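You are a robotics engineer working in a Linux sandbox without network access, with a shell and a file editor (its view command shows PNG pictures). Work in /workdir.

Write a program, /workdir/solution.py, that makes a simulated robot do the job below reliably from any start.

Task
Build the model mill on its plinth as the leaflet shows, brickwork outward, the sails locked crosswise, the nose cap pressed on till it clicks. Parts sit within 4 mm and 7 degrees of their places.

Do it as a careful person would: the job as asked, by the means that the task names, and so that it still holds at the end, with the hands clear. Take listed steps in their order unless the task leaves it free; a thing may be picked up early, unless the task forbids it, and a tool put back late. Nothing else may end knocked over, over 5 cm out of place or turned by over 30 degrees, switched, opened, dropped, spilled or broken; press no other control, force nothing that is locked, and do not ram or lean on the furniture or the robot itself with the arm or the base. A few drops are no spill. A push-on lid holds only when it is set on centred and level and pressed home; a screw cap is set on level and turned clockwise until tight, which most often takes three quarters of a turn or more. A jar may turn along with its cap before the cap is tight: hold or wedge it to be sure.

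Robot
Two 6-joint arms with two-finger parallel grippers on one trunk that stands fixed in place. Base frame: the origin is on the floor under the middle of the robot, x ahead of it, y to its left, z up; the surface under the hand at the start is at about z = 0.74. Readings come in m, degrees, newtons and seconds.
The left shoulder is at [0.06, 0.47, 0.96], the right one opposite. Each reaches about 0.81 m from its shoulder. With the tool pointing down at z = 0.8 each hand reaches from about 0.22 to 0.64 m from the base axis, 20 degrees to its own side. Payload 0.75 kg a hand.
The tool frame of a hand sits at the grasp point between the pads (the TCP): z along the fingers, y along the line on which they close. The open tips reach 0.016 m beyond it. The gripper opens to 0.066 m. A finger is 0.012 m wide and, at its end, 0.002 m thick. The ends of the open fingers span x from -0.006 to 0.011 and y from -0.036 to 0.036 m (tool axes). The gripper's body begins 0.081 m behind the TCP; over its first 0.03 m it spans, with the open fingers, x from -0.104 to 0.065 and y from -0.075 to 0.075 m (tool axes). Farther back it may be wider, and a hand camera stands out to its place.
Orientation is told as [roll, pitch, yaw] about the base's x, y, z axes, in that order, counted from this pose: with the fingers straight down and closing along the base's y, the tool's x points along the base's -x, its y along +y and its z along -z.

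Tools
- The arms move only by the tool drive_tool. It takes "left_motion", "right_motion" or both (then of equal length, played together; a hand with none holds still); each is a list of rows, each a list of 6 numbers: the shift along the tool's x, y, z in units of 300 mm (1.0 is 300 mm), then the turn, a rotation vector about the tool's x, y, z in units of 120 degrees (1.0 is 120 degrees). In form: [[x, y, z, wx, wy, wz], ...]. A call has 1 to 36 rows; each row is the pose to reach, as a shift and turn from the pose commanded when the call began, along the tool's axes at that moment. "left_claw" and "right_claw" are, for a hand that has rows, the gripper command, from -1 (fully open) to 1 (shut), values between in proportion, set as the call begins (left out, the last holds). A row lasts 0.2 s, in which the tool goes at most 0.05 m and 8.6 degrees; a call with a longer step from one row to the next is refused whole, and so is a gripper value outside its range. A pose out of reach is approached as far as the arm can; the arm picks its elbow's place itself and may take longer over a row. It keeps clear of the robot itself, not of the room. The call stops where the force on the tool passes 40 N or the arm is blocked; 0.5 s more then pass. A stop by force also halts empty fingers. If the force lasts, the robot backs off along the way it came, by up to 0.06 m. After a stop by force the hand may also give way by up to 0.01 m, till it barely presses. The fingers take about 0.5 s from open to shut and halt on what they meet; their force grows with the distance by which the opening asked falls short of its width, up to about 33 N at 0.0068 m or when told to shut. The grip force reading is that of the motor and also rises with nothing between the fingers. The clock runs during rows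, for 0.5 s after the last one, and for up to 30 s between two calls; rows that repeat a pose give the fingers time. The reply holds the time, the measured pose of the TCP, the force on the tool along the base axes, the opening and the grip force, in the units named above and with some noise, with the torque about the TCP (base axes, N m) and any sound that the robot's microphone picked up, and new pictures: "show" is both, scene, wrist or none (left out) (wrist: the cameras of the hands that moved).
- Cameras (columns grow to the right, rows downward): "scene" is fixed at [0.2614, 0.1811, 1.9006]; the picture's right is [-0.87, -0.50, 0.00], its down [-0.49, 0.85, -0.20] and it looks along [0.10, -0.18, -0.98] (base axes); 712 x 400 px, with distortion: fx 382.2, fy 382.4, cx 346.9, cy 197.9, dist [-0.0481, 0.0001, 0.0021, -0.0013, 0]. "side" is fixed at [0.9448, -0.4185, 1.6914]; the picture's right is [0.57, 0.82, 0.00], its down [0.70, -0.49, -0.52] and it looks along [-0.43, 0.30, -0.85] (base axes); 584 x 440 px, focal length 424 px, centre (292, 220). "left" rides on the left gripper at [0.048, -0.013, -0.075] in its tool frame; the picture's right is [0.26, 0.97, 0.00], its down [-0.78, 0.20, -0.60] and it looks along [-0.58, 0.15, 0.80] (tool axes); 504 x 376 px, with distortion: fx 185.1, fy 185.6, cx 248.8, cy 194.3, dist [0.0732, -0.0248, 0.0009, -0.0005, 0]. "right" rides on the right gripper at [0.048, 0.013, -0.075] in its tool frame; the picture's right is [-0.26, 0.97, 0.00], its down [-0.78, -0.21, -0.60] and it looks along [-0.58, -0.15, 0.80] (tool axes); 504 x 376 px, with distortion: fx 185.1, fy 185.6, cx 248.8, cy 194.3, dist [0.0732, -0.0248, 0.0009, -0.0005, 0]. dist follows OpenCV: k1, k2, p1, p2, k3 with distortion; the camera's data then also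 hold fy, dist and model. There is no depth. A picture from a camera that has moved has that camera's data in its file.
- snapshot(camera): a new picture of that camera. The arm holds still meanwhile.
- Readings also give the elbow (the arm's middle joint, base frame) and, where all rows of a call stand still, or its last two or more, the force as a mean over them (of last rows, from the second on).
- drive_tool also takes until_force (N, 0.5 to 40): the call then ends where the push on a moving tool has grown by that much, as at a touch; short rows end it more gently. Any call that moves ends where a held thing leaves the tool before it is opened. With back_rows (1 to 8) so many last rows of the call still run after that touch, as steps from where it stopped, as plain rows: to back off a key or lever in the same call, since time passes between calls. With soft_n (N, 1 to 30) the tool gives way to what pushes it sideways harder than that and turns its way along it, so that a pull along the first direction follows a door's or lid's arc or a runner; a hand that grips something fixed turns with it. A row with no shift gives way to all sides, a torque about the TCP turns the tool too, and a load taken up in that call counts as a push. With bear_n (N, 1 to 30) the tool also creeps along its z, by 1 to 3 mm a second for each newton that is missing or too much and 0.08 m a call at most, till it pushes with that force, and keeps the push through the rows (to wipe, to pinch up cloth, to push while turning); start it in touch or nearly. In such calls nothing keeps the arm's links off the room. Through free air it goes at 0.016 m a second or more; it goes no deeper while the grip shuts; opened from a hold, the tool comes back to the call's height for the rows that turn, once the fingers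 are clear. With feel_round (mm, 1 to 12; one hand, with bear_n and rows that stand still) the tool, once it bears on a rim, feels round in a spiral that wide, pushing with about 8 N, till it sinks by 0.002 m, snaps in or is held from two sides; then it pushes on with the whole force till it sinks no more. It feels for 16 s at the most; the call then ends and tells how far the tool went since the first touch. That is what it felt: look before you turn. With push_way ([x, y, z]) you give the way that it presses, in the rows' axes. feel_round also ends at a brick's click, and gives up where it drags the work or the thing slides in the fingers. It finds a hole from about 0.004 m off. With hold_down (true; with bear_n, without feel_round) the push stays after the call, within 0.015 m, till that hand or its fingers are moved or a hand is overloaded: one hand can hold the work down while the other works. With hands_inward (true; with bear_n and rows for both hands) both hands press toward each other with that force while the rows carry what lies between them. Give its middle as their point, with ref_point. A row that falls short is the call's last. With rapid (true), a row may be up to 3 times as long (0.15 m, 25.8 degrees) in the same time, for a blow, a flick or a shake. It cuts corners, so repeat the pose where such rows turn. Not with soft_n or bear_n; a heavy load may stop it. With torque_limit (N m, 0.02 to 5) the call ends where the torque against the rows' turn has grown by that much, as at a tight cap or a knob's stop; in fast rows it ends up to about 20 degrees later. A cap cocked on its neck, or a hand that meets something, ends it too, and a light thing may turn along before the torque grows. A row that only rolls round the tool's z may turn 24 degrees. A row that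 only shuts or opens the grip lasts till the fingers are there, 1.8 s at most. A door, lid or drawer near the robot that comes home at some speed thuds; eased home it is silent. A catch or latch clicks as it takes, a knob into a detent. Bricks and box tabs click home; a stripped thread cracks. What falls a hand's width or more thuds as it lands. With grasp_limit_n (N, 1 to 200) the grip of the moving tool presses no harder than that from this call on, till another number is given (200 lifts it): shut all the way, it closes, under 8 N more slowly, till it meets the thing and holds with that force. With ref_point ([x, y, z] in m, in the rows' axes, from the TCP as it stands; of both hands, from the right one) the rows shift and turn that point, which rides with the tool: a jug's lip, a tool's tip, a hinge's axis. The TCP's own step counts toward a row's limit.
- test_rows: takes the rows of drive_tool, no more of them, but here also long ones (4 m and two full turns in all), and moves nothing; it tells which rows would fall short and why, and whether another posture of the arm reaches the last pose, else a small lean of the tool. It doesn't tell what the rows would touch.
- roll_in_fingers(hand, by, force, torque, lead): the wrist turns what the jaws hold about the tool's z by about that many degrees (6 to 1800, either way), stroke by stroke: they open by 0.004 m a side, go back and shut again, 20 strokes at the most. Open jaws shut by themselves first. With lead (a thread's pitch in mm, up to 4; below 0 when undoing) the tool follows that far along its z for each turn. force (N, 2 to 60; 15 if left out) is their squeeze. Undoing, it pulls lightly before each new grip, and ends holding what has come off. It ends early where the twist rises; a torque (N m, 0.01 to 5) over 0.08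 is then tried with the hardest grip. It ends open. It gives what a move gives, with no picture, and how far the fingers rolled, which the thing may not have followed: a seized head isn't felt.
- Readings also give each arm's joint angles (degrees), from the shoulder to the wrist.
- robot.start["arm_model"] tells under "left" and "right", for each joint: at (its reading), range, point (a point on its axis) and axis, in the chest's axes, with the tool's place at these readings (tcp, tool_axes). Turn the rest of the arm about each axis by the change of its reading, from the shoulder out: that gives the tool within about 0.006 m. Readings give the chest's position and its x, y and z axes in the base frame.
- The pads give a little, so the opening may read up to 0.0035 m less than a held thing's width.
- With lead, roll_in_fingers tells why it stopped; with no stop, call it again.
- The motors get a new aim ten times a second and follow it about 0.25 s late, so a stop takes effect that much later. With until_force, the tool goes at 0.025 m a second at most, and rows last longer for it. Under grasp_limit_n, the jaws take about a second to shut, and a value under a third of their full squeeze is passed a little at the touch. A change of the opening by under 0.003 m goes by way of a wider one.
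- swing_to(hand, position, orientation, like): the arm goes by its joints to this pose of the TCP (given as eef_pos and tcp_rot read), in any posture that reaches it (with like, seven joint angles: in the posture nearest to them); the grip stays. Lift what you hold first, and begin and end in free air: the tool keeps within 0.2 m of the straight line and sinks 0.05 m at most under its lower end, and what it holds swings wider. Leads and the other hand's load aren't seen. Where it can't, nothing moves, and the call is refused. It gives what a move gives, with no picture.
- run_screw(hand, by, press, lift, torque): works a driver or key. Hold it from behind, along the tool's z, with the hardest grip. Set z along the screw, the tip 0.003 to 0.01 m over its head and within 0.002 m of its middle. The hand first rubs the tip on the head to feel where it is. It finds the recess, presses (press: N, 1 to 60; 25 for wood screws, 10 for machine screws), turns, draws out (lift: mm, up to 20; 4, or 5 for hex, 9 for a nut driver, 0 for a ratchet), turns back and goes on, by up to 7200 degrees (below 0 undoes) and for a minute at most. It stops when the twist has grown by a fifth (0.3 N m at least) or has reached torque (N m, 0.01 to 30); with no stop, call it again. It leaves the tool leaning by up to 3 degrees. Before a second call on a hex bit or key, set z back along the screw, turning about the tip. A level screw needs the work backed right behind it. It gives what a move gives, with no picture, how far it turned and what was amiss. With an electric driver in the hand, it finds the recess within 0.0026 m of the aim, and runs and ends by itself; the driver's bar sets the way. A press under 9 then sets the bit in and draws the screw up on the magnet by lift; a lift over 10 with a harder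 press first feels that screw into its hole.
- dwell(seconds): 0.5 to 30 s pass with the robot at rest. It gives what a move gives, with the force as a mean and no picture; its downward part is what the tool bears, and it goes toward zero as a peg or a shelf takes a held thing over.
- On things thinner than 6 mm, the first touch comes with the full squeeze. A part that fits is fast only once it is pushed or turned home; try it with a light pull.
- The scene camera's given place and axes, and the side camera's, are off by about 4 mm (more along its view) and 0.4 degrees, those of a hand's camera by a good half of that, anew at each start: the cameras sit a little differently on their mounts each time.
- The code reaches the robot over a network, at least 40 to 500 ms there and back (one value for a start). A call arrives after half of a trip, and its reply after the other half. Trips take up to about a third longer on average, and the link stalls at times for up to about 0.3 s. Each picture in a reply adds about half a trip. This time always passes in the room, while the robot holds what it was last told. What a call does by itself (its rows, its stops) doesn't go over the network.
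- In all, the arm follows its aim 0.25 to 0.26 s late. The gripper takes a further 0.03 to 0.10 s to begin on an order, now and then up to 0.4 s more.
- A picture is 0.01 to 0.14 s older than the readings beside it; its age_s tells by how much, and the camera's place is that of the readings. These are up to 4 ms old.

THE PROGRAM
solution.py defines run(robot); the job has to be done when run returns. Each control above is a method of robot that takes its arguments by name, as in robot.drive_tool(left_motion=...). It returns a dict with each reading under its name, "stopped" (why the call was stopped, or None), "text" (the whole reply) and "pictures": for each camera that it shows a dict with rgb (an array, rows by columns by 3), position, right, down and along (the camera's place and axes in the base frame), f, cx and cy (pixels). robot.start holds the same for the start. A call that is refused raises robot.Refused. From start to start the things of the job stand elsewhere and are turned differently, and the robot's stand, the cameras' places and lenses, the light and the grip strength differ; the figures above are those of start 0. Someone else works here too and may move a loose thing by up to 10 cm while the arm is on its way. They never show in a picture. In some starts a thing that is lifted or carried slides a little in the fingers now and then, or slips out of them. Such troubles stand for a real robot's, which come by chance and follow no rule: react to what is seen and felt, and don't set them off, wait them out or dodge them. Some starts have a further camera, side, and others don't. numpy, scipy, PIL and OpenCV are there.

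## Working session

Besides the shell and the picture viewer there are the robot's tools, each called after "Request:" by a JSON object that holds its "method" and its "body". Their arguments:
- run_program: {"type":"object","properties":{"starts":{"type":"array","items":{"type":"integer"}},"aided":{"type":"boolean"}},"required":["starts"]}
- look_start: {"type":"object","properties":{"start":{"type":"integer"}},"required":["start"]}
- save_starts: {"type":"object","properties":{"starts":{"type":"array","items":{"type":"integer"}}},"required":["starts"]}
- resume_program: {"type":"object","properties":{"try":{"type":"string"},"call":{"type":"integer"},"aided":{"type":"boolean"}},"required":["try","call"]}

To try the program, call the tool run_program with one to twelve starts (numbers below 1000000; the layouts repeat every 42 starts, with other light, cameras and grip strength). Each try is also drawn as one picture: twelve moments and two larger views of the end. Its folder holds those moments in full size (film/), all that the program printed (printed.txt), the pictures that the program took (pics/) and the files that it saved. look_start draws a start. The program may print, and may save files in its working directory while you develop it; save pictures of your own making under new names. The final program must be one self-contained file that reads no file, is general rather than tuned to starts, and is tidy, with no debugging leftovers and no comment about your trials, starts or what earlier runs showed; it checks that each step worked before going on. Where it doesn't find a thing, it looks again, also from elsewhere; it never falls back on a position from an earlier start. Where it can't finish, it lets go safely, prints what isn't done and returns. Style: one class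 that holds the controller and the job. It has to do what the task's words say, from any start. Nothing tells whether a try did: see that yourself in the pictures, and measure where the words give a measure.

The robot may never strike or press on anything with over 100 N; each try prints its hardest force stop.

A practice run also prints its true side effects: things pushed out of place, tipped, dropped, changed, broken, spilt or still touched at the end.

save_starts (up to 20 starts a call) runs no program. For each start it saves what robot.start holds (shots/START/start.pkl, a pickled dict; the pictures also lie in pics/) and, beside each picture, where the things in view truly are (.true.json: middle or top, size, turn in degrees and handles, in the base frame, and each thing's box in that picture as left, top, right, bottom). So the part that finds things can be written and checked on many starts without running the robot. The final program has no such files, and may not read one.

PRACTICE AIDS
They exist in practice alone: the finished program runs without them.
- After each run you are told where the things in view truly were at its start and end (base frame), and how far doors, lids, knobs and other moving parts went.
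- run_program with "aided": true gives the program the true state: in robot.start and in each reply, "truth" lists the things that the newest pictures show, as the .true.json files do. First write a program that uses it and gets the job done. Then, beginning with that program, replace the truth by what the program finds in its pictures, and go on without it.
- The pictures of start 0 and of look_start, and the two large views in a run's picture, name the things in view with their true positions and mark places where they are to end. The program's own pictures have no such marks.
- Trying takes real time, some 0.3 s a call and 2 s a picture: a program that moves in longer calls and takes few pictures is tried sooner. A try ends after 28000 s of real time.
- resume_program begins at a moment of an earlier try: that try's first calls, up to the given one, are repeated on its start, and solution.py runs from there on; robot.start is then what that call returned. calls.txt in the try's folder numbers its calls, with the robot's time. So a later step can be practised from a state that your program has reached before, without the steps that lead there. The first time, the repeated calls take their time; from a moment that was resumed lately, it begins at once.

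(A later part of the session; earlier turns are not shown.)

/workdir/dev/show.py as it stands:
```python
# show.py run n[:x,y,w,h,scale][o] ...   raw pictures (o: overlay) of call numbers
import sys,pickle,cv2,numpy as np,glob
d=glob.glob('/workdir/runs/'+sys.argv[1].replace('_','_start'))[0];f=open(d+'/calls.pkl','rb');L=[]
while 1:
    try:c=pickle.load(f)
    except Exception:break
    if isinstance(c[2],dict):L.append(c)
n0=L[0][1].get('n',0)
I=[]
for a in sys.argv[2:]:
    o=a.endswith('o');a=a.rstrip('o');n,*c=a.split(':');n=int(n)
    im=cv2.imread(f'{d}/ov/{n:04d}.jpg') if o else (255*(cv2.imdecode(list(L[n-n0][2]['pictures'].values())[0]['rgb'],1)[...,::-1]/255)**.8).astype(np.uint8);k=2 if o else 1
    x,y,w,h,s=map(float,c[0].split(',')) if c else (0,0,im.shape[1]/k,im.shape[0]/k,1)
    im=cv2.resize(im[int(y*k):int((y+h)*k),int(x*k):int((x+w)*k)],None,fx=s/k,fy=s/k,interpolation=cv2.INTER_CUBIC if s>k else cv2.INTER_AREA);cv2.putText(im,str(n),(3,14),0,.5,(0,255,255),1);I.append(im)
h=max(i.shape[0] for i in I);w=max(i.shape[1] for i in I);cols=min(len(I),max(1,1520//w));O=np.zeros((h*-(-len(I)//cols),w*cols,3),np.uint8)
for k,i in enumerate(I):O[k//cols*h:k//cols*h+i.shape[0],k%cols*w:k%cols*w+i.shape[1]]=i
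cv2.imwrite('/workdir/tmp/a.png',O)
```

```bash
cd /workdir; cat src/d_arm.py src/e_estimate.py
```

```text
# ---------------------------------------------------------------- arms

LINKS = np.array([[0, 0, 0], [0, 0, 0], [0.05955, 0, 0.3], [0, 0, 0.3], [0, 0, 0], [0, 0, 0.1998]])
JOINT_AXES = (2, 1, 1, 2, 1, 2)
LOWEST, HIGHEST = np.array([[-150, -29, 22, -166, 17, -166], [150, 70.3, 168, 166, 120, 166]]) * DEG
FARTHEST_AIM = np.array([174, 69.8, 176, 174, 125, 174]) * DEG
PINCH = np.array([3.5, 0, 13]) * MM
POINTING_DOWN = np.diag([-1.0, 1.0, -1.0])
WIDEST, EMPTY_GAP, FULL_SQUEEZE = 66 * MM, 0.7 * MM, 200
DROOP = np.array([0, 0.165, 0.184, 0.7, 0.35, 4]) * DEG  # for each N m of the arm's own weight
GIVE = np.array([1.1, 0.18, 0.2, 0.65, 1.2, 4]) * DEG  # for each N m of a push
JOINT_ERRORS = np.array([0.7, 0.5, 0.6, 3, 1.6, 2.8]) * DEG  # how far the readings may be off
PLAY = spread(0.35, 0.08)
EFFORT = np.array([0.3, 0.3, 0.2, 0.25, 0.25, 0.25])
# Balls along the arm: shares of the shoulder's, elbow's and wrist's places, and radius.
LIMBS = np.array([[0, k / 5, 1 - k / 5, 0.05] for k in (1, 2, 3, 4)] + [[0, 1, 0, 0.07], [0.3, 0.7, 0, 0.06]])


def joint_frames(shoulder, joints):
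    """The frames after each joint, the last being the tool's; joints may hold many postures."""
    frame, frames = pose(shoulder), []
    for link, axis, angle in zip(LINKS, JOINT_AXES, np.moveaxis(joints, -1, 0)):
        a, b = (axis + 1) % 3, (axis + 2) % 3
        step = np.tile(pose(link), np.shape(angle) + (1, 1))
        step[..., a, a] = step[..., b, b] = np.cos(angle)
        step[..., b, a], step[..., a, b] = np.sin(angle), -np.sin(angle)
        frame = frame @ step
        frames.append(frame)
    return frames


def joints_for(shoulder, tools):
    """Joint angles for tool poses, elbow up; not a number where they are out of reach."""
    upper, lower, bend = np.linalg.norm(LINKS[2]), LINKS[3, 2], np.arctan2(LINKS[2, 0], LINKS[2, 2])
    x, y, z = np.moveaxis(tools[..., :3, 3] - LINKS[5, 2] * tools[..., :3, 2] - shoulder, -1, 0)
    reach, slope = np.sqrt(x * x + y * y + z * z), np.arctan2(np.hypot(x, y), z)
    reach = reach - np.clip(reach - upper - lower + 1e-6, 0, 2 * MM)
    with np.errstate(invalid="ignore"):
        first = slope - np.arccos((upper ** 2 + reach ** 2 - lower ** 2) / (2 * upper * reach)) - bend
        second = slope + np.arccos((lower ** 2 + reach ** 2 - upper ** 2) / (2 * lower * reach))
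    outward = unit(np.stack([x, y, 0 * z], -1))
    forearm = frames_of(0 * outward, np.cross(Z, outward), outward * np.sin(second)[..., None] + Z * np.cos(second)[..., None])
    wrist = np.swapaxes(forearm[..., :3, :3], -1, -2) @ tools[..., :3, :3]
    return np.stack([np.arctan2(y, x), first, second - first, np.arctan2(wrist[..., 1, 2], wrist[..., 0, 2]),
                     np.arccos(np.clip(wrist[..., 2, 2], -1, 1)), np.arctan2(wrist[..., 2, 1], -wrist[..., 2, 0])], -1)


def posture_cost(joints):
    """Nothing for an easy posture, more toward the ends of the joints' ranges, infinite beyond them."""
    room = np.minimum(joints - LOWEST, HIGHEST - joints)
    cost = (np.maximum(1 - room / (np.array([10, 7, 20, 12, 12, 12]) * DEG), 0) ** 2).sum(-1) * 3
    return np.where((room > 0).all(-1), cost, np.inf)


def tool_rates(frames):
    """The tool's twist, in its own axes, for a turn of each joint."""
    back = inverse(frames[-1])
    return np.stack([adjoint(back @ frame)[:, 3 + axis] for frame, axis in zip(frames, JOINT_AXES)], 1)


def weight_torques(frames):
    masses = ((1, 0.79, (0.01, 0, 0.2)), (2, 0.32, (0, 0, 0.1)), (3, 0.41, (0, 0, -0.05)),
              (4, 0.12, (0, 0, 0.047)), (5, 0.6, (-0.015, 0, -0.085)))
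    torques = np.zeros(6)
    for link, mass, centre in masses:
        for joint in range(link + 1):
            lever, axis = carry(frames[link], np.array(centre)) - frames[joint][:3, 3], frames[joint][:3, JOINT_AXES[joint]]
            torques[joint] += 9.81 * mass * (lever[0] * axis[1] - lever[1] * axis[0])
    return torques


def finger_outline(side, gap=0.0):
    """Solids and marks of one finger, in the tool's axes."""
    def inner(x, z):
        return x, side * (gap / MM / 2 - 0.2 + 7.3 * (14.7 - z) / 72), z

    def slab(*corners):
        return np.array([point for x, z, thick in corners for point in (inner(x, z), (x, side * (gap / MM / 2 + thick), z))])

    blade = slab((-1.1, 15.9, 1.4), (9, 15.9, 1.4), (20.2, -41.3, 27.1),
                 (-19.9, -54.3, 21.9), (-27.5, -58.3, 21.9), (12, -58.3, 22))
    knuckle = slab(*[(18.9 + x, z - 49.8, 25.9) for x, z, _ in circle(17.6, 0)])
    carriage = slab(*[(x, z, 32) for x in (-18.3, 19.4) for z in (-58.3, -70.3)])
    window = np.array([inner(*at) for at in ((-16.7, -55.3), (2.8, -1.8), (11, -43), (20.2, -52.9), (19.1, -55.3))])
    return [blade, knuckle, carriage], [(window, -Y * side)]


def jaws_model():
    (solids, marks), (more_solids, more_marks) = (finger_outline(side, WIDEST) for side in (1, -1))
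    return fixture(solids + more_solids, marks + more_marks, pitch=0.7)


def hand_balls():
    """Balls that wrap either shut hand with some room to spare, and the way each moves as the fingers open."""
    balls = []
    for depth, side in itertools.product((1.2, 3.8, 7, 11, 16, 22, 29, 38, 49, 62), (-1, 1)):
        radius = 0.9 + 0.16 * depth
        for x in np.linspace(radius - 1.1 - 0.34 * depth, 9 - radius + 0.26 * depth, 4 if depth < 20 else 3):
            balls.append((x, side * (0.1 * depth + radius), 16 - depth, radius + 0.8 + 0.08 * depth, side / 2 / MM))
    balls += [(0, y, -89, 33, 0) for y in (-42, -14, 14, 42)] + [(*corner, 21, 0) for corner in box(22, 124, (-97, -80))]
    balls += [(x, side * x / 3.7, z, radius, 0) for x, z, radius in ((52.6, -81.4, 17.5), (32, -85, 13)) for side in (-1, 1)]
    balls += [(-90, 0, -122, 42, 0), (-55, 0, -122, 40, 0), (0, 0, -125, 50, 0), (-5, 0, -165, 50, 0), (-5, 0, -200, 54, 0)]
    balls = np.array(balls) * MM
    return balls[:, :4], np.outer(balls[:, 4], [0, 1, 0, 0])


SHUT_HAND, HAND_OPENING = hand_balls()


def hand_at(tools, gap, load=np.zeros((0, 4))):
    """The balls of a hand and of what it holds, for one or many tool poses and openings."""
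    balls = np.vstack([SHUT_HAND, load]) + np.multiply.outer(gap, np.vstack([HAND_OPENING, 0 * load]))
    centres = carry_each(tools, balls[..., :3])
    return np.concatenate([centres, np.broadcast_to(balls[..., 3:], centres.shape[:-1] + (1,))], -1)


def least_gap(balls, others):
    """The least distance between each set of balls and one other set."""
    centres, points = balls[..., :3].astype(np.float32), others[:, :3].astype(np.float32)
    squares = (centres ** 2).sum(-1)[..., None] - 2 * centres @ points.T + (points ** 2).sum(-1)
    return ((np.sqrt(np.maximum(squares, 0)) - others[:, 3].astype(np.float32)).min(-1) - balls[..., 3]).min(-1)


# ---------------------------------------------------------------- grasps

STANDOFF, LIFT = 35 * MM, 30 * MM
# A part that is hard to get at is taken askew or by the very tips: the slant, and how much less deep.
MAKESHIFTS = np.array([(slant * DEG, less * MM) for less in (0, 2, 4.5) for slant in (0, -9, 9, -18, 18, -27, 27, -36, 36)])
THIN = 7 * MM
LET_FALL = 4 * MM  # a part that is laid down may be let go this far up, if the fingertips are in the way
MEETING_PLACES = np.array([(-110, y, z) for y in (-110, -40, 30) for z in (100, 160)]) * MM  # over the mat
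ANY_TURNS = Rotation.random(400, 0).as_matrix()
PASSING, LAYING = 5.0, 4.0  # costs of handing a part over, and of laying it down or taking it up again


def opening(width):
    return np.minimum(width + 13 * MM, WIDEST)


def crowding(gaps, balls):
    """The cost of the gaps that a set of balls leaves to its surroundings; grazing them is a last resort."""
    costs, grazing = 2 * np.maximum(1 - gaps / (0.3 * balls[..., 3] + 3 * MM), 0) ** 2, -gaps.min(-1) / MM
    return np.where(grazing < 5, costs.max(-1) + 0.1 * costs.sum(-1) + (grazing > 0.9) * (10 + 8 * grazing), np.inf)


def makeshift(tools, widths, slant, less):
    """Grasps with the line of closing slanted, and so much deeper that both fingers still reach."""
    tools = tools @ pose(PINCH, X * slant) @ pose(-PINCH)
    return shifted(tools, tools[..., :3, 2] * (widths * abs(np.sin(slant)) / 2 - less)[:, None])


def straddles(model, tools, gaps):
    """The room between a part and the hand as it comes to each of these poses in the part's axes."""
    balls = np.hstack([hand_at(tools @ place(z=-back), gaps) for back in (-1, 15)])
    return gaps_to(model, np.eye(4), balls.reshape(-1, 4), 5 * MM).reshape(len(tools), -1).min(1)


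def tools_for(grips, pitch):
    """The tool's poses all round each grip's line of closing, with their widths and costs; a last resort gets twice as many."""
    found = []
    for (point, line, width, cost), side in itertools.product(grips, (1, -1)):
        first = frames_of(0 * Z, Y if line[2] else Z, line)[:3, 1]
        ways = rotation(np.outer(np.arange(0, 360, pitch / (1 + (cost > 5))) * DEG, line)) @ first
        found += [(tool @ pose(-PINCH), width * MM, cost) for tool in frames_of(np.array(point) * MM, line * side, ways)]
    return map(np.array, zip(*found))


def grasps_of(model):
    """The ways to hold a part: the tool's poses in the part's axes, with their widths and costs."""
    if model.grasps is None:
        tools, widths, costs = tools_for(model.grips, model.grip_pitch)
        fine = np.minimum(straddles(model, tools, widths), straddles(model, tools, opening(widths))) > -1.3 * MM
        tools, widths, costs = tools[fine], widths[fine], costs[fine]
        rooms = np.array([straddles(model, makeshift(tools, widths, *how), opening(widths)) for how in MAKESHIFTS])
        x, _, z = carry_each(np.linalg.inv(tools), model.points).T
        bites = 17 * MM - np.where(np.abs(x - PINCH[0]) < 9 * MM, z, PINCH[2]).min(0) - MAKESHIFTS[:, 1:]
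        twisting = 1 + (widths < THIN) * np.maximum(bites / (9 * MM), 1.2)  # a thin part held askew jams in its holder
        extras = (twisting * MAKESHIFTS[:, :1] / (14 * DEG)) ** 2 + (MAKESHIFTS[:, 1:] / (1.2 * MM)) ** 2
        extras += (np.maximum(7 * MM - bites, 0) / MM) ** 2
        extras[(rooms < np.minimum(rooms[0] - 0.3 * MM, MM)) | (bites < 3 * MM)] = np.inf
        model.grasps = Record(tools=tools, widths=widths, costs=costs, extras=extras, passing=None)
    return model.grasps


def passing_costs(model, tool, width):
    """The cost of handing a part, held so, to each grasp of the other hand, for each likeness."""
    grasps = grasps_of(model)
    takers = inverse(tool) @ model.likenesses[:, None] @ grasps.tools
    spacing = np.linalg.norm(carry_each(takers, PINCH[None])[..., 0, :] - PINCH, axis=-1) + np.abs(grasps.widths - width) / 2
    worth = (takers[..., 2, 2] < 0.4) & (spacing > 14 * MM)
    costs = np.full(worth.shape, np.inf)
    widths = np.broadcast_to(grasps.widths, worth.shape)[worth]
    gaps = least_gap(hand_at(takers[worth], widths + 6 * MM), hand_at(np.eye(4), width + 6 * MM))
    costs[worth] = np.where(gaps > 4 * MM, PASSING + 5 * np.maximum(1 - gaps / (20 * MM), 0) ** 2, np.inf)
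    return costs + grasps.costs


def laying_costs(model, tools, widths, letting_go):
    """The cost of laying a part down, or taking it up, for each way it can rest, each likeness and each grasp;
    and which way is up then in the part's axes, for a part may be let go at a tilt from which it falls back."""
    def height(ups):
        return -(ups @ (model.corners - model.balance).T).min(-1)

    tools = model.likenesses[:, None] @ tools
    balls, backward = hand_at(shifted(tools, -model.balance), opening(widths)), -tools[..., :3, 2]
    tilts = np.arange(0, 71 if letting_go else 21, 10)[:, None, None, None] * DEG
    lowest, results = height(np.array(model.rests)[:, 2]).min(), []
    for rest in model.rests:
        up, wobbly = rest[2], height(unit(circle(1, 1)) @ rest).min() < height(rest[2])
        ups = unit(up * np.cos(tilts) + unit(backward - up * (backward @ up)[..., None]) * np.sin(tilts))
        heights = height(ups)
        falls_back = np.logical_and.accumulate(np.diff(heights, axis=0) > 0)[1:] | (tilts[:-2, ..., 0] == 0)
        gaps = np.sum(balls[..., :3] * ups[..., None, :], -1) - balls[..., 3] + heights[..., None] + 2 * MM
        costs = LAYING + (heights - heights[0]) / (5 * MM) + 1 - np.sum(backward * ups, -1)
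        costs += crowding(gaps + LET_FALL * letting_go, balls) + letting_go * (heights[0] / lowest - 1 + 7 * wobbly)
        costs = np.where(falls_back, costs[:-2], np.inf)
        results.append((costs.min(0), np.take_along_axis(ups, costs.argmin(0)[None, ..., None], 0)[0]))
    return map(np.array, zip(*results))


# ---------------------------------------------------------------- the controller and the job

SURE, DOUBTFUL = 0.5, 0.3  # shares of a thing's edges that a picture has to bear out
HOVER = 15 * MM  # how far before its first gate a part is brought
THROUGH = 3.5 * MM  # how far past a gate a part has to be seen
SLACKS = spread(0.05, 0.05), spread(2, 5), spread(6, 15)  # how far a thing may have strayed since it was last seen
SLACKS_IN_PLACE = SLACKS[0], spread(2, 2)  # the same for a part of the mill
SLIDING = np.array([1, 0.15, 1, 0.2, 1, 0.2])  # how freely a held thing shifts along, and turns about, the tool's axes
THREADED = np.array([0.1, 0.1, 1, 0.3, 0.3, 1])  # the same for a thing on the shaft, in its own axes


class Trouble(Exception):
    """A step did not work."""


class MillBuilder:
    """Keeps one joint estimate of the arms, cameras and parts, and builds the mill step by step."""

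    def __init__(self, robot):
        self.robot = robot
        self.random = np.random.default_rng(0)
        self.unknowns, self.covariance = [], np.zeros((0, 0))
        self.fingers = [fixture(*finger_outline(side)) for side in (1, -1)]
        self.cameras = [self.new_camera(name, camera_pose(picture), spread(8, 0.5))
                        for name, picture in robot.start["pictures"].items() if name not in ("left", "right")]
        self.arms = [self.new_arm("left", 1), self.new_arm("right", -1)]
        self.steps = [Record(name=name, model=model, base=base, seat=seat, holders=holders)
                      for name, model, base, seat, holders in kit()]
        self.mat, self.plinth = self.new_thing("mat", mat_model()), self.new_thing("plinth", plinth_model())
        self.leaflet, self.jaws = self.new_thing("leaflet", leaflet_model()), self.new_thing("jaws", jaws_model())
        self.parts = [self.new_thing(step.name, step.model, step.holders) for step in self.steps]
        for step, thing in zip(self.steps, self.parts):
            thing.moves_left = 3 * (step.base != "plinth" and len(step.holders) < 4)
        self.built = {"plinth": self.plinth}
        self.room, self.failures, self.clicked = [], 0, False
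        self.note(robot.start)

    # ------------------------------------------------------------ the estimate

    def unknown(self, value, deviations, **more):
        """Adds six numbers to the estimate: a vector, or the twist of a pose."""
        count = len(self.covariance)
        self.covariance = np.pad(self.covariance, (0, 6))
        self.covariance[count:, count:] = np.diag(np.square(deviations))
        self.unknowns.append(Record(value=value, rows=slice(count, count + 6), **more))
        return self.unknowns[-1]

    def new_camera(self, name, frame, deviations, holder=None):
        return self.unknown(frame, deviations, name=name, holder=holder, mat_colour=np.array([84.0, 90.0, 92.0]))

    def new_thing(self, name, model, holders=()):
        return self.unknown(np.eye(4), spread(0, 0), name=name, model=model, holders=holders, holder=None,
                            known=False, doubts=0, false_spots=[], base=None, freedom=1)

    def new_arm(self, name, side):
        shoulder = np.array([0.06, 0.47 * side, 0.96])
        arm = Record(name=name, side=side, shoulder=shoulder, joints=np.zeros(6), bias=np.zeros(6),
                     load=None, width=0.0, wear=0, lost_aim=True, way_back=None,
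                     commanded=self.read_pose(name, self.robot.start), home=np.array([-25 * side, -27, 122, 0, 75, 0]) * DEG,
                     base=self.unknown(pose(shoulder), spread((10, 10, 6), 0.6)),
                     offsets=self.unknown(np.zeros(6), JOINT_ERRORS),
                     flex=self.unknown(np.zeros(6), np.array([0, 0.1, 0.15, 0.5, 0.5, 0]) * DEG),
                     play=self.unknown(np.zeros(6), PLAY))
        lens = inverse(arm.commanded) @ camera_pose(self.robot.start["pictures"][name])
        arm.camera = self.new_camera(name, lens, spread((1.4, 1.4, 2.8), 0.3), arm)
        return arm

    @staticmethod
    def read_pose(name, reply):
        turn = Rotation.from_euler("xyz", reply[f"{name}_tcp_rot"], degrees=True).as_matrix()
        return pose(reply[f"{name}_eef_pos"], turn @ POINTING_DOWN)

    def note(self, reply):
        self.clicked |= bool(re.search("heard.*(snap|click)", reply["text"]))
        for arm in self.arms:
            arm.gap = reply[f"{arm.name}_finger_gap"]
            self.note_pose(arm, self.read_pose(arm.name, reply))

    def note_pose(self, arm, reading):
        """Takes a new reading; the play in the joints changes the more, the farther they have turned."""
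        joints = joints_for(arm.shoulder, reading)
        keep = 0.98 * np.exp(-np.abs(joints - arm.joints).max() / (10 * DEG))
        arm.reading, arm.joints, arm.torques = reading, joints, weight_torques(joint_frames(arm.shoulder, joints))
        arm.play.value = arm.play.value * keep
        self.covariance[arm.play.rows] *= keep
        self.covariance[:, arm.play.rows] *= keep
        self.loosen(arm.play, PLAY * np.sqrt(1 - keep ** 2))
        self.loosen(arm.offsets, np.array([0.02, 0.02, 0.03, 0.06, 0.06, 0.08]) * DEG * (1 - keep))
        self.loosen(arm.base, spread(0.2, 0.01) * (1 - keep))
        self.update_tool(arm)

    def update_tool(self, arm):
        arm.error = arm.offsets.value + arm.flex.value * arm.torques
        frames = joint_frames(0, arm.joints + arm.error)
        arm.tool = nudged(arm.base.value @ frames[-1], arm.play.value)
        arm.rates = np.zeros((6, len(self.covariance)))
        arm.rates[:, arm.offsets.rows] = tool_rates(frames)
        arm.rates[:, arm.flex.rows] = tool_rates(frames) * arm.torques
        arm.rates[:, arm.base.rows] = adjoint(inverse(frames[-1]))
        arm.rates[:, arm.play.rows] = np.eye(6)

    @staticmethod
    def where(item):
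        return item.holder.tool @ item.value if item.holder else item.value

    def middle(self, thing):
        return carry(self.where(thing), thing.model.centre)

    def rates(self, item):
        """The item's twist in the room for a change of each estimated number."""
        rates = adjoint(inverse(item.value)) @ item.holder.rates if item.holder else np.zeros((6, len(self.covariance)))
        rates[:, item.rows] += np.eye(6)
        return rates

    def loosen(self, item, deviations):
        """Admits that the item may have changed by so much."""
        self.covariance[item.rows, item.rows] += np.diag(np.square(deviations))

    @staticmethod
    def straying(thing, slack):
        """Six twists by which a thing may have strayed about its middle, or slid in the fingers."""
        if thing.holder:
            return adjoint(inverse(thing.value) @ pose(PINCH)) * slack * SLIDING
        return adjoint(pose(thing.model.centre)) * slack * thing.freedom

    def sway(self, items, frame, twists):
        """Admits that the items may have moved as one, by twists in the axes of the frame."""
        factor = np.zeros((len(self.covariance), 6))
        for item in items:
            factor[item.rows] = adjoint(inverse(item.value) @ frame) @ twists
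        self.covariance += factor @ factor.T

    def with_riders(self, thing):
        return [thing] + [rider for part in self.parts if part.base is thing for rider in self.with_riders(part)]

    def unsettle(self, thing, slack):
        self.sway(self.with_riders(thing), thing.value, self.straying(thing, slack))

    def unsettle_mat(self, millimetres):
        """The mat anchors the estimate, so if it was dragged, it is the robot and the cameras that moved."""
        twists = np.diag(spread(X + Y, 0.15 * Z)) * millimetres
        self.sway([arm.base for arm in self.arms] + self.cameras, self.mat.value, twists)

    def redefine(self, thing, value, rates):
        thing.value = value
        self.covariance[thing.rows] = rates @ self.covariance
        self.covariance[:, thing.rows] = self.covariance @ rates.T

    def put(self, thing, frame, deviations):
        """Starts the estimate of a thing afresh."""
        thing.holder, thing.known, thing.doubts, thing.freedom = None, True, 0, 1
        self.redefine(thing, frame, 0 * self.rates(thing))
        self.unsettle(thing, deviations)

    def hand_to(self, thing, arm):
        """From now on the thing goes with that hand, or with none."""
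        frame, rates = self.where(thing), self.rates(thing)
        if arm:
            frame = inverse(arm.tool) @ frame
            rates -= adjoint(inverse(frame)) @ arm.rates
            arm.load, arm.wear = thing, 0
        if thing.holder:
            thing.holder.load = None
        thing.holder = arm
        self.redefine(thing, frame, rates)

    def things(self):
        return [thing for thing in (self.plinth, self.mat, self.leaflet, *self.parts) if thing.known]

    def other(self, arm):
        return self.arms[arm is self.arms[0]]

    # ------------------------------------------------------------ looking

    def snapshot(self, camera):
        view = view_of(self.robot.snapshot(camera=camera.name)["pictures"][camera.name], camera.mat_colour)
        view.camera, view.pose, view.scores = camera, self.where(camera), {}
        view.reading = camera.holder and camera.holder.reading
        back = inverse(view.pose)
        view.fingers = [(finger, back @ arm.tool @ pose(Y * side * arm.gap / 2))
                        for arm in self.arms for finger, side in zip(self.fingers, (1, -1))]
        balls = np.vstack([self.body(arm) for arm in self.arms if arm is not camera.holder])
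        view.arms = np.c_[carry(back, balls[:, :3]), balls[:, 3] - 4 * MM][balls[:, 3] > 30 * MM]
        if self.mat.known:
            spots = carry(back @ self.mat.value, np.c_[self.random.uniform(-MAT_HALF, MAT_HALF, (300, 2)), np.zeros(300)])
            spots = spots[in_sight(view, spots, self.blockers(view, self.mat))]
            if len(spots) > 40:
                view.mat_colour = camera.mat_colour = np.median(look_up(view, view.rgb, project(view, spots)), 0)
        return view

    def blockers(self, view, but):
        back = inverse(view.pose)
        return [(thing.model, back @ self.where(thing)) for thing in self.things() if thing is not but]

    def sight(self, view, frame, thing):
        """The view, the pose in its camera's axes, and the things that may stand in the way."""
        frame, blockers = inverse(view.pose) @ frame, self.blockers(view, thing)
        centre = carry(frame, thing.model.centre)
        others = np.array([carry(at, other.centre) for other, at in blockers]).reshape(-1, 3)
        aside = np.linalg.norm(others - np.outer(np.clip(others @ centre / (centre @ centre), 0, 1), centre), axis=1)
        return view, frame, [pair for pair, gap in zip(blockers, aside) if gap < pair[0].radius + 1.3 * thing.model.radius]

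    def track(self, view, thing, slacks=SLACKS[:1], needed=SURE):
        """Corrects the estimate by what the picture shows of one thing, if it bears the thing out.
        The farther the thing would have to have leapt, the better the match has to be."""
        sight = self.sight(view, self.where(thing), thing)
        rates = self.rates(thing) - adjoint(inverse(sight[1])) @ self.rates(view.camera)
        sizes, eye = thing.model.high - thing.model.low, unit(inverse(sight[1])[:3, 3] - thing.model.centre)
        edge_on = sizes.min() < 0.15 * sizes.max() and abs(eye[sizes.argmin()]) < 0.3
        best = None
        for slack in slacks:
            strays = self.straying(thing, slack)
            expected = rates @ self.covariance @ rates.T + strays @ strays.T
            fit = align(thing.model, [sight], expected, self.random)
            leap = np.linalg.norm(carry(fit.move, thing.model.corners) - thing.model.corners, axis=1).max()
            if not best or fit.score > best.score + 0.06 + min(leap, 5 * slack[0], 18 * MM) / (100 * MM):
                best = Record(**vars(fit), slack=slack, expected=expected)
            if best.score > SURE + 0.25 * (not edge_on) or best.length < 50:
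                break
        if best.score > needed:
            self.unsettle(thing, best.slack * (thing is not self.mat))
            prior = np.linalg.inv(best.expected)
            gain = self.covariance @ rates.T @ prior
            change = gain @ twist_between(np.eye(4), best.move)
            self.covariance -= gain @ (best.expected - np.linalg.inv(prior + best.information)) @ gain.T
            self.covariance = (self.covariance + self.covariance.T) / 2
            for item in self.unknowns:
                item.value = (nudged if item.value.ndim == 2 else np.add)(item.value, change[item.rows])
            for arm in self.arms:
                self.update_tool(arm)
            view.pose = self.where(view.camera)
        return best

    def look(self, camera, *focus):
        return self.study(self.snapshot(camera), *focus)

    def study(self, view, *focus, most=6):
        """Tracks the things in focus, and the largest of the others; if none of them match, the arm is doubted."""
        def prominence(thing):
            skin = carry(inverse(view.pose) @ self.where(thing), thing.model.skin)
            nearness = np.mean(in_picture(view, project(view, skin)) / np.linalg.norm(skin, axis=1))
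            return thing.model.radius * view.focal[0] * nearness

        sizes = {thing: prominence(thing) for thing in self.things()
                 if thing not in (self.leaflet, *focus) and not thing.holder}
        others = [thing for thing in sizes if sizes[thing] > 3]
        others.sort(key=lambda thing: -sizes[thing] * (1 + 9 * (thing is self.plinth)))
        for thing in others[:most] + list(focus):
            slacks = SLACKS_IN_PLACE if thing in self.built.values() and thing.freedom is not THREADED else SLACKS
            slacks = slacks if thing.holder in (None, view.camera.holder) else slacks[:2]
            fit = self.track(view, thing, slacks if thing in focus else slacks[:1])
            if fit.score > SURE:
                thing.doubts = 0
            elif fit.score < DOUBTFUL and fit.length > 50:
                thing.doubts += 1
            if fit.length > 30:
                view.scores[thing] = fit.score
        if view.camera.holder and len(view.scores) > 1 and max(view.scores.values()) < SURE:
            self.loosen(view.camera.holder.base, spread(2, 0.2))
            self.loosen(view.camera.holder.offsets, JOINT_ERRORS / 4)
        return view

    def study_again(self, views, *focus):
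        """Goes over earlier pictures with what has become known since."""
        for view in views:
            arm = view.camera.holder
            if arm:
                reading = arm.reading
                self.note_pose(arm, view.reading)
            view.pose = self.where(view.camera)
            self.study(view, *focus, most=0 if focus else 9)
            if arm:
                self.note_pose(arm, reading)

    def calibrate_camera(self, arm):
        """Finds how the camera sits on the hand from the open fingers in its picture."""
        view = self.snapshot(arm.camera)
        view.fingers = []
        self.put(self.jaws, np.eye(4), spread(0, 0))
        self.jaws.holder = arm
        self.unsettle(self.jaws, spread(0.15, 0.5) / SLIDING)
        return self.track(view, self.jaws, needed=DOUBTFUL).score > DOUBTFUL
```

```bash
cd /workdir; grep -E "TROUBLE|END|SURVEY|SOUND" runs/028_start152/log.txt | cut -c1-170; python3 dev/show.py 028_152 767o 805o 818o
```

```text
[85 t184 c92] SURVEY door:0.69 widestor:0.49
[519 t912 c158] TROUBLE the front railing is not where the hand is add/fetch/change_grasp/change_grasp/take/take/close_on
[533 t944 c160] TROUBLE the front railing is not where the hand is add/fetch/change_grasp/change_grasp/take/take/close_on
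[611 t1100 c170] TROUBLE the front railing is not where the hand is add/fetch/change_grasp/change_grasp/take/take/close_on
[623 t1127 c172] TROUBLE the front railing is not where the hand is add/fetch/change_grasp/change_grasp/take/take/close_on
[639 t1162 c174] TROUBLE the front railing is not where the hand is add/fetch/change_grasp/change_grasp/take/take/close_on
[676 t1232 c177] TROUBLE the back railing does not go home add/fit/fit/press_home
[688 t1270 c179] TROUBLE the front railing is not where the hand is add/fetch/change_grasp/change_grasp/take/take/close_on
[722 t1345 c183] TROUBLE the front railing is not where the hand is add/fetch/change_grasp/change_grasp/take/take/close_on
[855 t1566 c193] TROUBLE the back railing does not go in add/fit/fit/pass_gate
[875 t1612 c195] TROUBLE the front railing is not where the hand is add/fetch/change_grasp/change_grasp/take/take/close_on
[888 t1644 c197] END 6 deck 264
```

View /workdir/tmp/a.png

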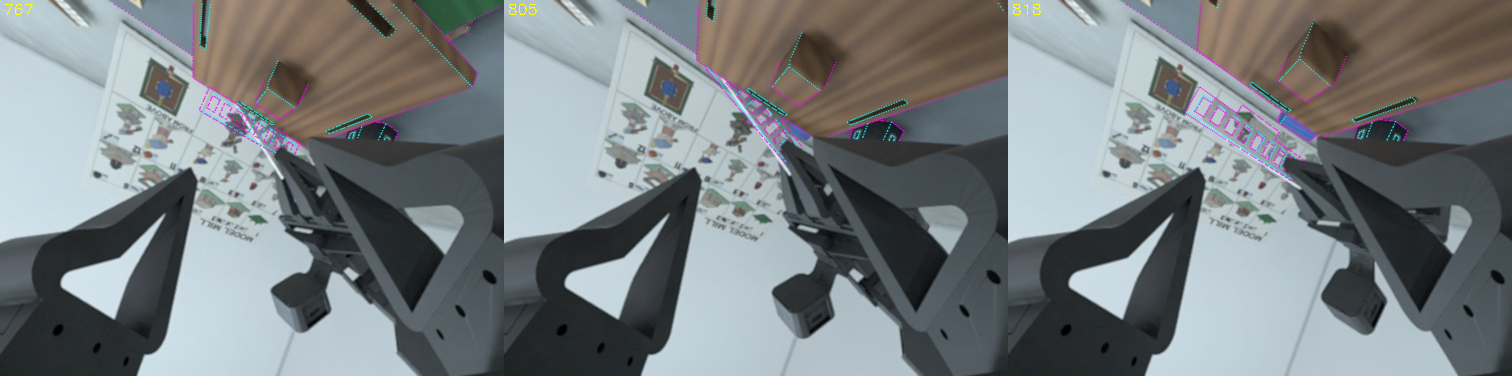

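```bash
cd /workdir; bash dev/lg.sh 028_152 470 890 'zzzz' | cut -c1-200 | grep -v "look" | head -150; cat dev/lg.sh; cat dev/devcls.py
```

```text
470 take left front railing cost 12.3 w 4 slant 0 at [-25.7 0 17] dir [.9 0 -.5]
485 took gap 3.4 3.1 [2.1 -.2 -.2 .2 -.2 -.5]
485 change pass [-109 -111.6 153.2] up [.2 .2 1]
491 take right front railing cost 12.3 w 4 slant 0 at [0 0 17] dir [-1 0 0]
507 took gap 3 3 [-.5 .3 -.5 .1 -.1 0]
507 change pass [-109 -111.6 153.2] up [.2 .2 1]
515 take left front railing cost 12.3 w 4 slant 0 at [-25.7 0 17] dir [.9 0 -.5]
519 took gap 3 17 
519 TROUBLE the front railing is not where the hand is add/fetch/change_grasp/change_grasp/take/take/close_on
521 STEP back railing
521 change pass [-109 -111.6 153.2] up [.2 .2 1]
529 take left front railing cost 12.3 w 4 slant 0 at [-25.7 0 17] dir [.9 0 -.5]
533 took gap 3 17 
533 TROUBLE the front railing is not where the hand is add/fetch/change_grasp/change_grasp/take/take/close_on
535 STEP back railing
535 change pass [-113.7 30.6 154.1] up [.2 -.5 .8]
542 take left front railing cost 12.3 w 4 slant 0 at [-25.7 0 17] dir [.9 0 -.5]
554 took gap 3.2 3.2 [-.5 -.1 -.1 .3 .6 -1]
554 change pass [-109.3 24.5 164.3] up [-.7 -.3 -.6]
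563 take right front railing cost 12.3 w 4 slant 0 at [12.9 0 17] dir [-.3 0 1]
578 took gap 3.1 3.1 [1.2 .1 -.7 .3 .9 .1]
578 change pass [-104.8 -114.3 161.9] up [-.2 1 -.3]
586 take left front railing cost 12.3 w 4 slant 0 at [-25.7 0 17] dir [.9 0 -.5]
599 took gap 3.3 3.3 [-1.4 -3.7 -1.1 6.2 -4.3 4.6]
599 change pass [-110 -107 153.7] up [-.4 .1 .9]
607 take right front railing cost 12.3 w 4 slant 0 at [12.9 0 17] dir [-.7 0 -.7]
611 took gap 3.3 16.5 
611 TROUBLE the front railing is not where the hand is add/fetch/change_grasp/change_grasp/take/take/close_on
613 STEP back railing
613 change pass [-108.1 -115.9 163.3] up [-.7 -.5 -.5]
620 take right front railing cost 12.3 w 4 slant 0 at [12.9 0 17] dir [.3 0 1]
623 took gap 3.3 17 
623 TROUBLE the front railing is not where the hand is add/fetch/change_grasp/change_grasp/take/take/close_on
625 STEP back railing
625 change pass [-109.3 27.4 153.5] up [.4 0 .9]
633 take right front railing cost 12.3 w 4 slant 0 at [0 0 17] dir [-1 0 -.3]
639 took gap 3.3 17.2 
639 TROUBLE the front railing is not where the hand is add/fetch/change_grasp/change_grasp/take/take/close_on
641 STEP back railing
641 fit back railing left [-25.7 69.8 38.2 -76.2 59.3 105.9]
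650 lined [.2 .5 13.2 -.1 .1 0]
652 saw [.3 -.3 4.8 -.2 .4 -.5] v1 [2.1 .2 5.2] base [-.4 1.1 .1 .2 0 .6]
654 saw [0 -3.7 9 -1.4 .8 .1] v0 [-.2 -2.2 8.9] base [-1.2 -.2 -.1 .2 .2 -.1]
660 saw [-.1 -2.4 8.3 -.9 .2 0] v0.2 [-.5 -.7 8.2] base [-1.4 .1 -.1 0 .4 -.2]
666 saw [-.9 -2.3 8.5 -2.6 .6 .4] v0.4 [-1 -1.5 7.3] base [-.6 .3 .6 .1 1.8 -.3]
670 saw [-.9 -2.6 8.3 -1.7 .3 -.1] v0.6 [-.7 -1.1 8] base [-1.3 .3 0 -.1 .7 -.1]
675 saw [0 -2.8 8.5 -1.5 .7 .6] v0.8 [-.4 -.9 8] base [-1.5 .2 -.1 0 .4 -.6]
676 TROUBLE the back railing does not go home add/fit/fit/press_home
677 STEP back railing
677 change pass [-107.7 -45.3 164] up [.8 -.2 -.6]
684 take right front railing cost 12.3 w 4 slant 0 at [0 0 17] dir [.7 0 .7]
688 took gap 3.3 16.6 
688 TROUBLE the front railing is not where the hand is add/fetch/change_grasp/change_grasp/take/take/close_on
690 STEP back railing
690 change pass [-104.1 -38.7 96.4] up [-.1 -.9 .5]
698 take right front railing cost 12.3 w 4 slant 0 at [0 0 17] dir [.7 0 -.7]
711 took gap 3.4 3 [.5 -2.7 -3 -4.3 5 -2.8]
711 change pass [-111.8 -108.3 153.5] up [.4 0 .9]
718 take left front railing cost 12.3 w 4 slant 0 at [38.6 0 17] dir [-.9 0 -.5]
722 took gap 3.4 16.6 
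722 TROUBLE the front railing is not where the hand is add/fetch/change_grasp/change_grasp/take/take/close_on
724 STEP back railing
724 change pass [-107.3 -39.3 153.6] up [-.2 -.3 .9]
731 take left front railing cost 12.3 w 4 slant 0 at [38.6 0 17] dir [-.9 0 -.5]
748 took gap 3.8 3.1 [-2 -.1 1.1 -1 -8.9 8.2]
748 fit back railing left [-24.4 68.5 39.4 -75.1 61.9 111.1]
765 lined [2.3 -1.6 9.5 .1 -.1 .2]
767 saw [4.1 -6.2 .3 .2 -.1 .3] v1 [4.7 -.3 .5] base [-5.6 -.4 .2 .2 0 .5]
777 lined [2.2 -3.3 15.5 -.3 .2 .2]
779 saw [1.5 -5.4 3.2 -.3 .2 .3] v1 [2.4 -3.4 3.1] base [-6.5 .1 .1 .3 .1 .3]
789 lined [2.7 -2.7 13.3 .1 .1 .1]
791 saw [1.1 -3.6 6.8 -4.6 -.1 0] v1 [2.1 -.4 .8] base [-11.7 .9 2.2 .1 .5 .3]
793 saw [-1.1 -3.1 8.4 -6.4 -.1 .1] v0.4 [-1.7 2.2 .8] base [-14.1 -.3 2.6 .1 2.5 -.2]
803 lined [-.5 2.4 11.1 .1 -.1 -.6]
806 saw [.8 -8.1 -3.6 2 -20.9 2.2] v1 [-2.2 3.3 1.6] base [-25.2 -.4 0 0 -.1 -.9]
816 lined [-2.5 -1.4 27.4 -1.5 .6 -.4]
819 saw [-4.8 -4.1 32.7 .6 3.7 3] v1 [-4.9 -.9 29.8] base [-29 -.3 -1.1 .2 -.3 -3.7]
829 lined [-1.8 -2.8 34.3 -1.9 .7 -.2]
831 saw [.6 -4.8 32.4 -2.4 .7 .3] v1 [.5 -4.9 32.2] base [-30.7 -.7 -.2 -.1 -.2 -3.5]
841 lined [-1.2 -4.7 40.8 -2.5 .8 -.1]
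843 saw [-3.1 -2.3 39.8 -2.8 .9 -.5] v1 [-3.1 -2.3 39.7] base [-30.9 -.8 -.1 -.1 -.2 -3.5]
853 lined [.2 -2.5 33 -1.7 .6 -.1]
855 saw [3.3 -2.5 30.5 -2 .7 -.2] v1 [3.4 -2.7 30.5] base [-30.9 -.7 -.1 -.1 -.2 -3.5]
855 TROUBLE the back railing does not go in add/fit/fit/pass_gate
856 STEP back railing
856 change pass [-105.7 30.1 94.5] up [-.3 -.6 .8]
864 take right front railing cost 12.3 w 4 slant 0 at [-12.9 0 17] dir [.9 0 -.5]
875 took gap 3.8 17.3 
875 TROUBLE the front railing is not where the hand is add/fetch/change_grasp/change_grasp/take/take/close_on
877 change lay [6.9 313.7 18.5] up [.3 0 .9]
888 END 6 deck 264
# lg.sh run from to [regex-to-drop]
d=/workdir/runs/${1/_/_start}; awk -v a=${2:-0} -v b=${3:-99999} '{if(match($0,/^\[[0-9]+/))n=substr($0,2,RLENGTH-1)+0; if(n>=a&&n<=b)print}' $d/log.txt | grep -Ev "${4:-NOTHING}" | sed -E 's/^\[([0-9]+) t[0-9]+ c[0-9]+\] +/\1 /; s/ mat:\.[5-9][0-9]//; s/-0\.0/0/g; s/\.0\b//g; s/([ [-])0\./\1./g' | cut -c1-170
def short(t): return ''.join(w[:4] for w in t.name.replace('window ','').split())
def vec(v): return '['+' '.join(f'{x:.1f}' for x in v)+']'
class Dev(MillBuilder):
    limit=2500
    def say(s,*a): log(f'[{s.robot.n} t{s.robot.t:.0f} c{time.process_time():.0f}]',*a)
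    def study(s,v,*f,**k):
        v=super().study(v,*f,**k);s.say('  look',v.camera.name[0],' '.join(f'{short(t)}:{x:.2f}'.replace('0.','.') for t,x in v.scores.items() if t in f or x<SURE or t is s.mat))
        if not os.environ.get('OFFLINE') and (f or not hasattr(v,'saved')):
            v.saved=1;os.makedirs('ov',exist_ok=True);cv2.imwrite(f'ov/{v.n:04d}.jpg',overlay(s,v,2,set(v.scores)|set(f)))
        return v
    def snapshot(s,c):
        v=super().snapshot(c);v.n=s.robot.n;return v
    def note(s,r): s.last=r;super().note(r)
    def report(s,w,k):
        if w[:6]=='pushed':s.vig=w[7:10];s.pushed=mmdeg(twist_between(k.seat,k.arm.tool@inverse(k.grip)))[:3];return
        a=k.thing.holder;o=[w,vec(mmdeg(s.misfit(k.step,k.thing)))]
        if w=='saw':o+=['v'+s.vig,vec(s.pushed)]
        if w!='lined':o+=['base',vec(mmdeg(twist_between(s.base0,s.built[k.step.base].value)))]
        if w[:2]=='sq':
            b=s.other(a);o=[w,vec(mmdeg(twist_between(k.seat,s.where(k.thing)))),'brace',vec((b.tool-s.braced)[:3,3]*1e3),'F',vec(s.last[a.name+'_wrist_force']),vec(s.last[b.name+'_wrist_force'])]
        s.say(' ',*o)
    def brace(s,a): super().brace(a);s.braced=a.tool;s.say(f' braced cost {s.brace_costs.min():.1f} gap',f'{a.gap*1e3:.1f}',vec(a.joints/DEG))
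    def fit(s,step,t):
        s.base0=s.built[step.base].value;save_state(s,f'state{s.robot.n:04d}.pkl');s.say(' fit',step.name,t.holder.name,vec(s.postures(t.holder,s.seat(step)@inverse(t.value))/DEG));super().fit(step,t)
    def inspect(s,t):
        try:super().inspect(t)
        finally:
            if hasattr(s,'inspected'):s.say(' inspect',t.name,f'{s.inspected[0]:.2f}',vec(mmdeg(twist_between(s.inspected[2],t.value))),'at',s.spot(t));del s.inspected
    def spot(s,t): return vec(carry(inverse(s.mat.value),s.middle(t))*1e3)+' up '+vec(s.where(t)[2,:3])+' az %.0f'%(np.arctan2(*s.where(t)[1::-1,0])/DEG)
    def take(s,arm,t,g):
        s.say(' take',arm.name,t.name,f'cost {s.plan_cost[0]:.1f} w {g[1]*1e3:.0f} slant {g[2]/DEG:.0f} at',vec(carry(g[0],PINCH)*1e3),'dir',vec(g[0][:3,2]))
        try:super().take(arm,t,g)
        finally:s.say(' took gap',f'{getattr(s,"gripped",0)*1e3:.1f} {arm.gap*1e3:.1f}',vec(mmdeg(twist_between(g[0]@pose(PINCH),inverse(t.value)@pose(PINCH)))) if t.holder is arm else '')
    def add(s,step):
        if s.robot.t>s.limit:raise TimeoutError('limit')
        s.say('STEP',step.name);save_state(s,f'state{s.robot.n:04d}.pkl');super().add(step);s.say('DONE',step.name,vec(mmdeg(twist_between(s.drawn_place(step),s.built[step.name].value))))
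    def change_grasp(s,t,f,tk): s.say(' change','pass' if tk else 'lay',vec(carry(inverse(s.mat.value),f[:3,3])*1e3),'up',vec(f[2,:3]));super().change_grasp(t,f,tk)
    def recover(s,t): s.say('TROUBLE',t,'/'.join(f.name for f in traceback.extract_tb(t.__traceback__)[3:]));o=sys.stdout;sys.stdout=None;super().recover(t);sys.stdout=o
    def search(s,t):
        s.say(' search',t.name);save_state(s,f'state{s.robot.n:04d}.pkl');super().search(t);s.say(' found',f'{t.score:.2f}',s.spot(t))
    def survey(s):
        super().survey();s.say('SURVEY',' '.join(f'{short(t)}:{t.score:.2f}'+'?'*(not t.known) for t in s.parts if t.score<.7))
def guarded(b,f):
    try:f()
    except TimeoutError:print('TIME')
    except Exception:log(traceback.format_exc());print('EXC',traceback.format_exc()[-300:])
    b.say('END',len(b.built)-1,list(b.built)[-1],resource.getrusage(0).ru_maxrss//1024)
```

```bash
cd /workdir; python3 dev/show.py 028_152 767:180,50,160,160,4 805:180,50,160,160,4 818:160,60,160,160,4; bash dev/lg.sh 028_152 724 808 'zzzz' | cut -c1-200 
```

```text
724 STEP back railing
724 change pass [-107.3 -39.3 153.6] up [-.2 -.3 .9]
728 look r fronrail:.61
731 look l fronrail:.27
731 take left front railing cost 12.3 w 4 slant 0 at [38.6 0 17] dir [-.9 0 -.5]
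735 look l fronrail:.61
739 look l fronrail:.54
741 look l fronrail:.57
748 look l fronrail:.52
748 took gap 3.8 3.1 [-2 -.1 1.1 -1 -8.9 8.2]
748 fit back railing left [-24.4 68.5 39.4 -75.1 61.9 111.1]
754 look r widestor:.50 deck:.82 fronrail:.34
755 look l deck:.72 fronrail:.55
760 look l deck:.78 fronrail:.56
761 look r deck:.82 fronrail:.25
765 lined [2.3 -1.6 9.5 .1 -.1 .2]
767 look r deck:.83 fronrail:.26
767 saw [4.1 -6.2 .3 .2 -.1 .3] v1 [4.7 -.3 .5] base [-5.6 -.4 .2 .2 0 .5]
772 look l deck:.79 fronrail:.41
773 look r deck:.82 fronrail:.30
777 lined [2.2 -3.3 15.5 -.3 .2 .2]
779 look r deck:.80 fronrail:.34
779 saw [1.5 -5.4 3.2 -.3 .2 .3] v1 [2.4 -3.4 3.1] base [-6.5 .1 .1 .3 .1 .3]
784 look l deck:.78 fronrail:.47
785 look r deck:.79 fronrail:.32
789 lined [2.7 -2.7 13.3 .1 .1 .1]
791 look r deck:.77 fronrail:.35
791 saw [1.1 -3.6 6.8 -4.6 -.1 0] v1 [2.1 -.4 .8] base [-11.7 .9 2.2 .1 .5 .3]
793 look r deck:.80 fronrail:.32
793 saw [-1.1 -3.1 8.4 -6.4 -.1 .1] v0.4 [-1.7 2.2 .8] base [-14.1 -.3 2.6 .1 2.5 -.2]
798 look l deck:.71 fronrail:.47
799 look r deck:.78 fronrail:.27
803 lined [-.5 2.4 11.1 .1 -.1 -.6]
805 look r deck:.82 fronrail:.52
806 look l deck:.77 fronrail:.49
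806 saw [.8 -8.1 -3.6 2 -20.9 2.2] v1 [-2.2 3.3 1.6] base [-25.2 -.4 0 0 -.1 -.9]
```

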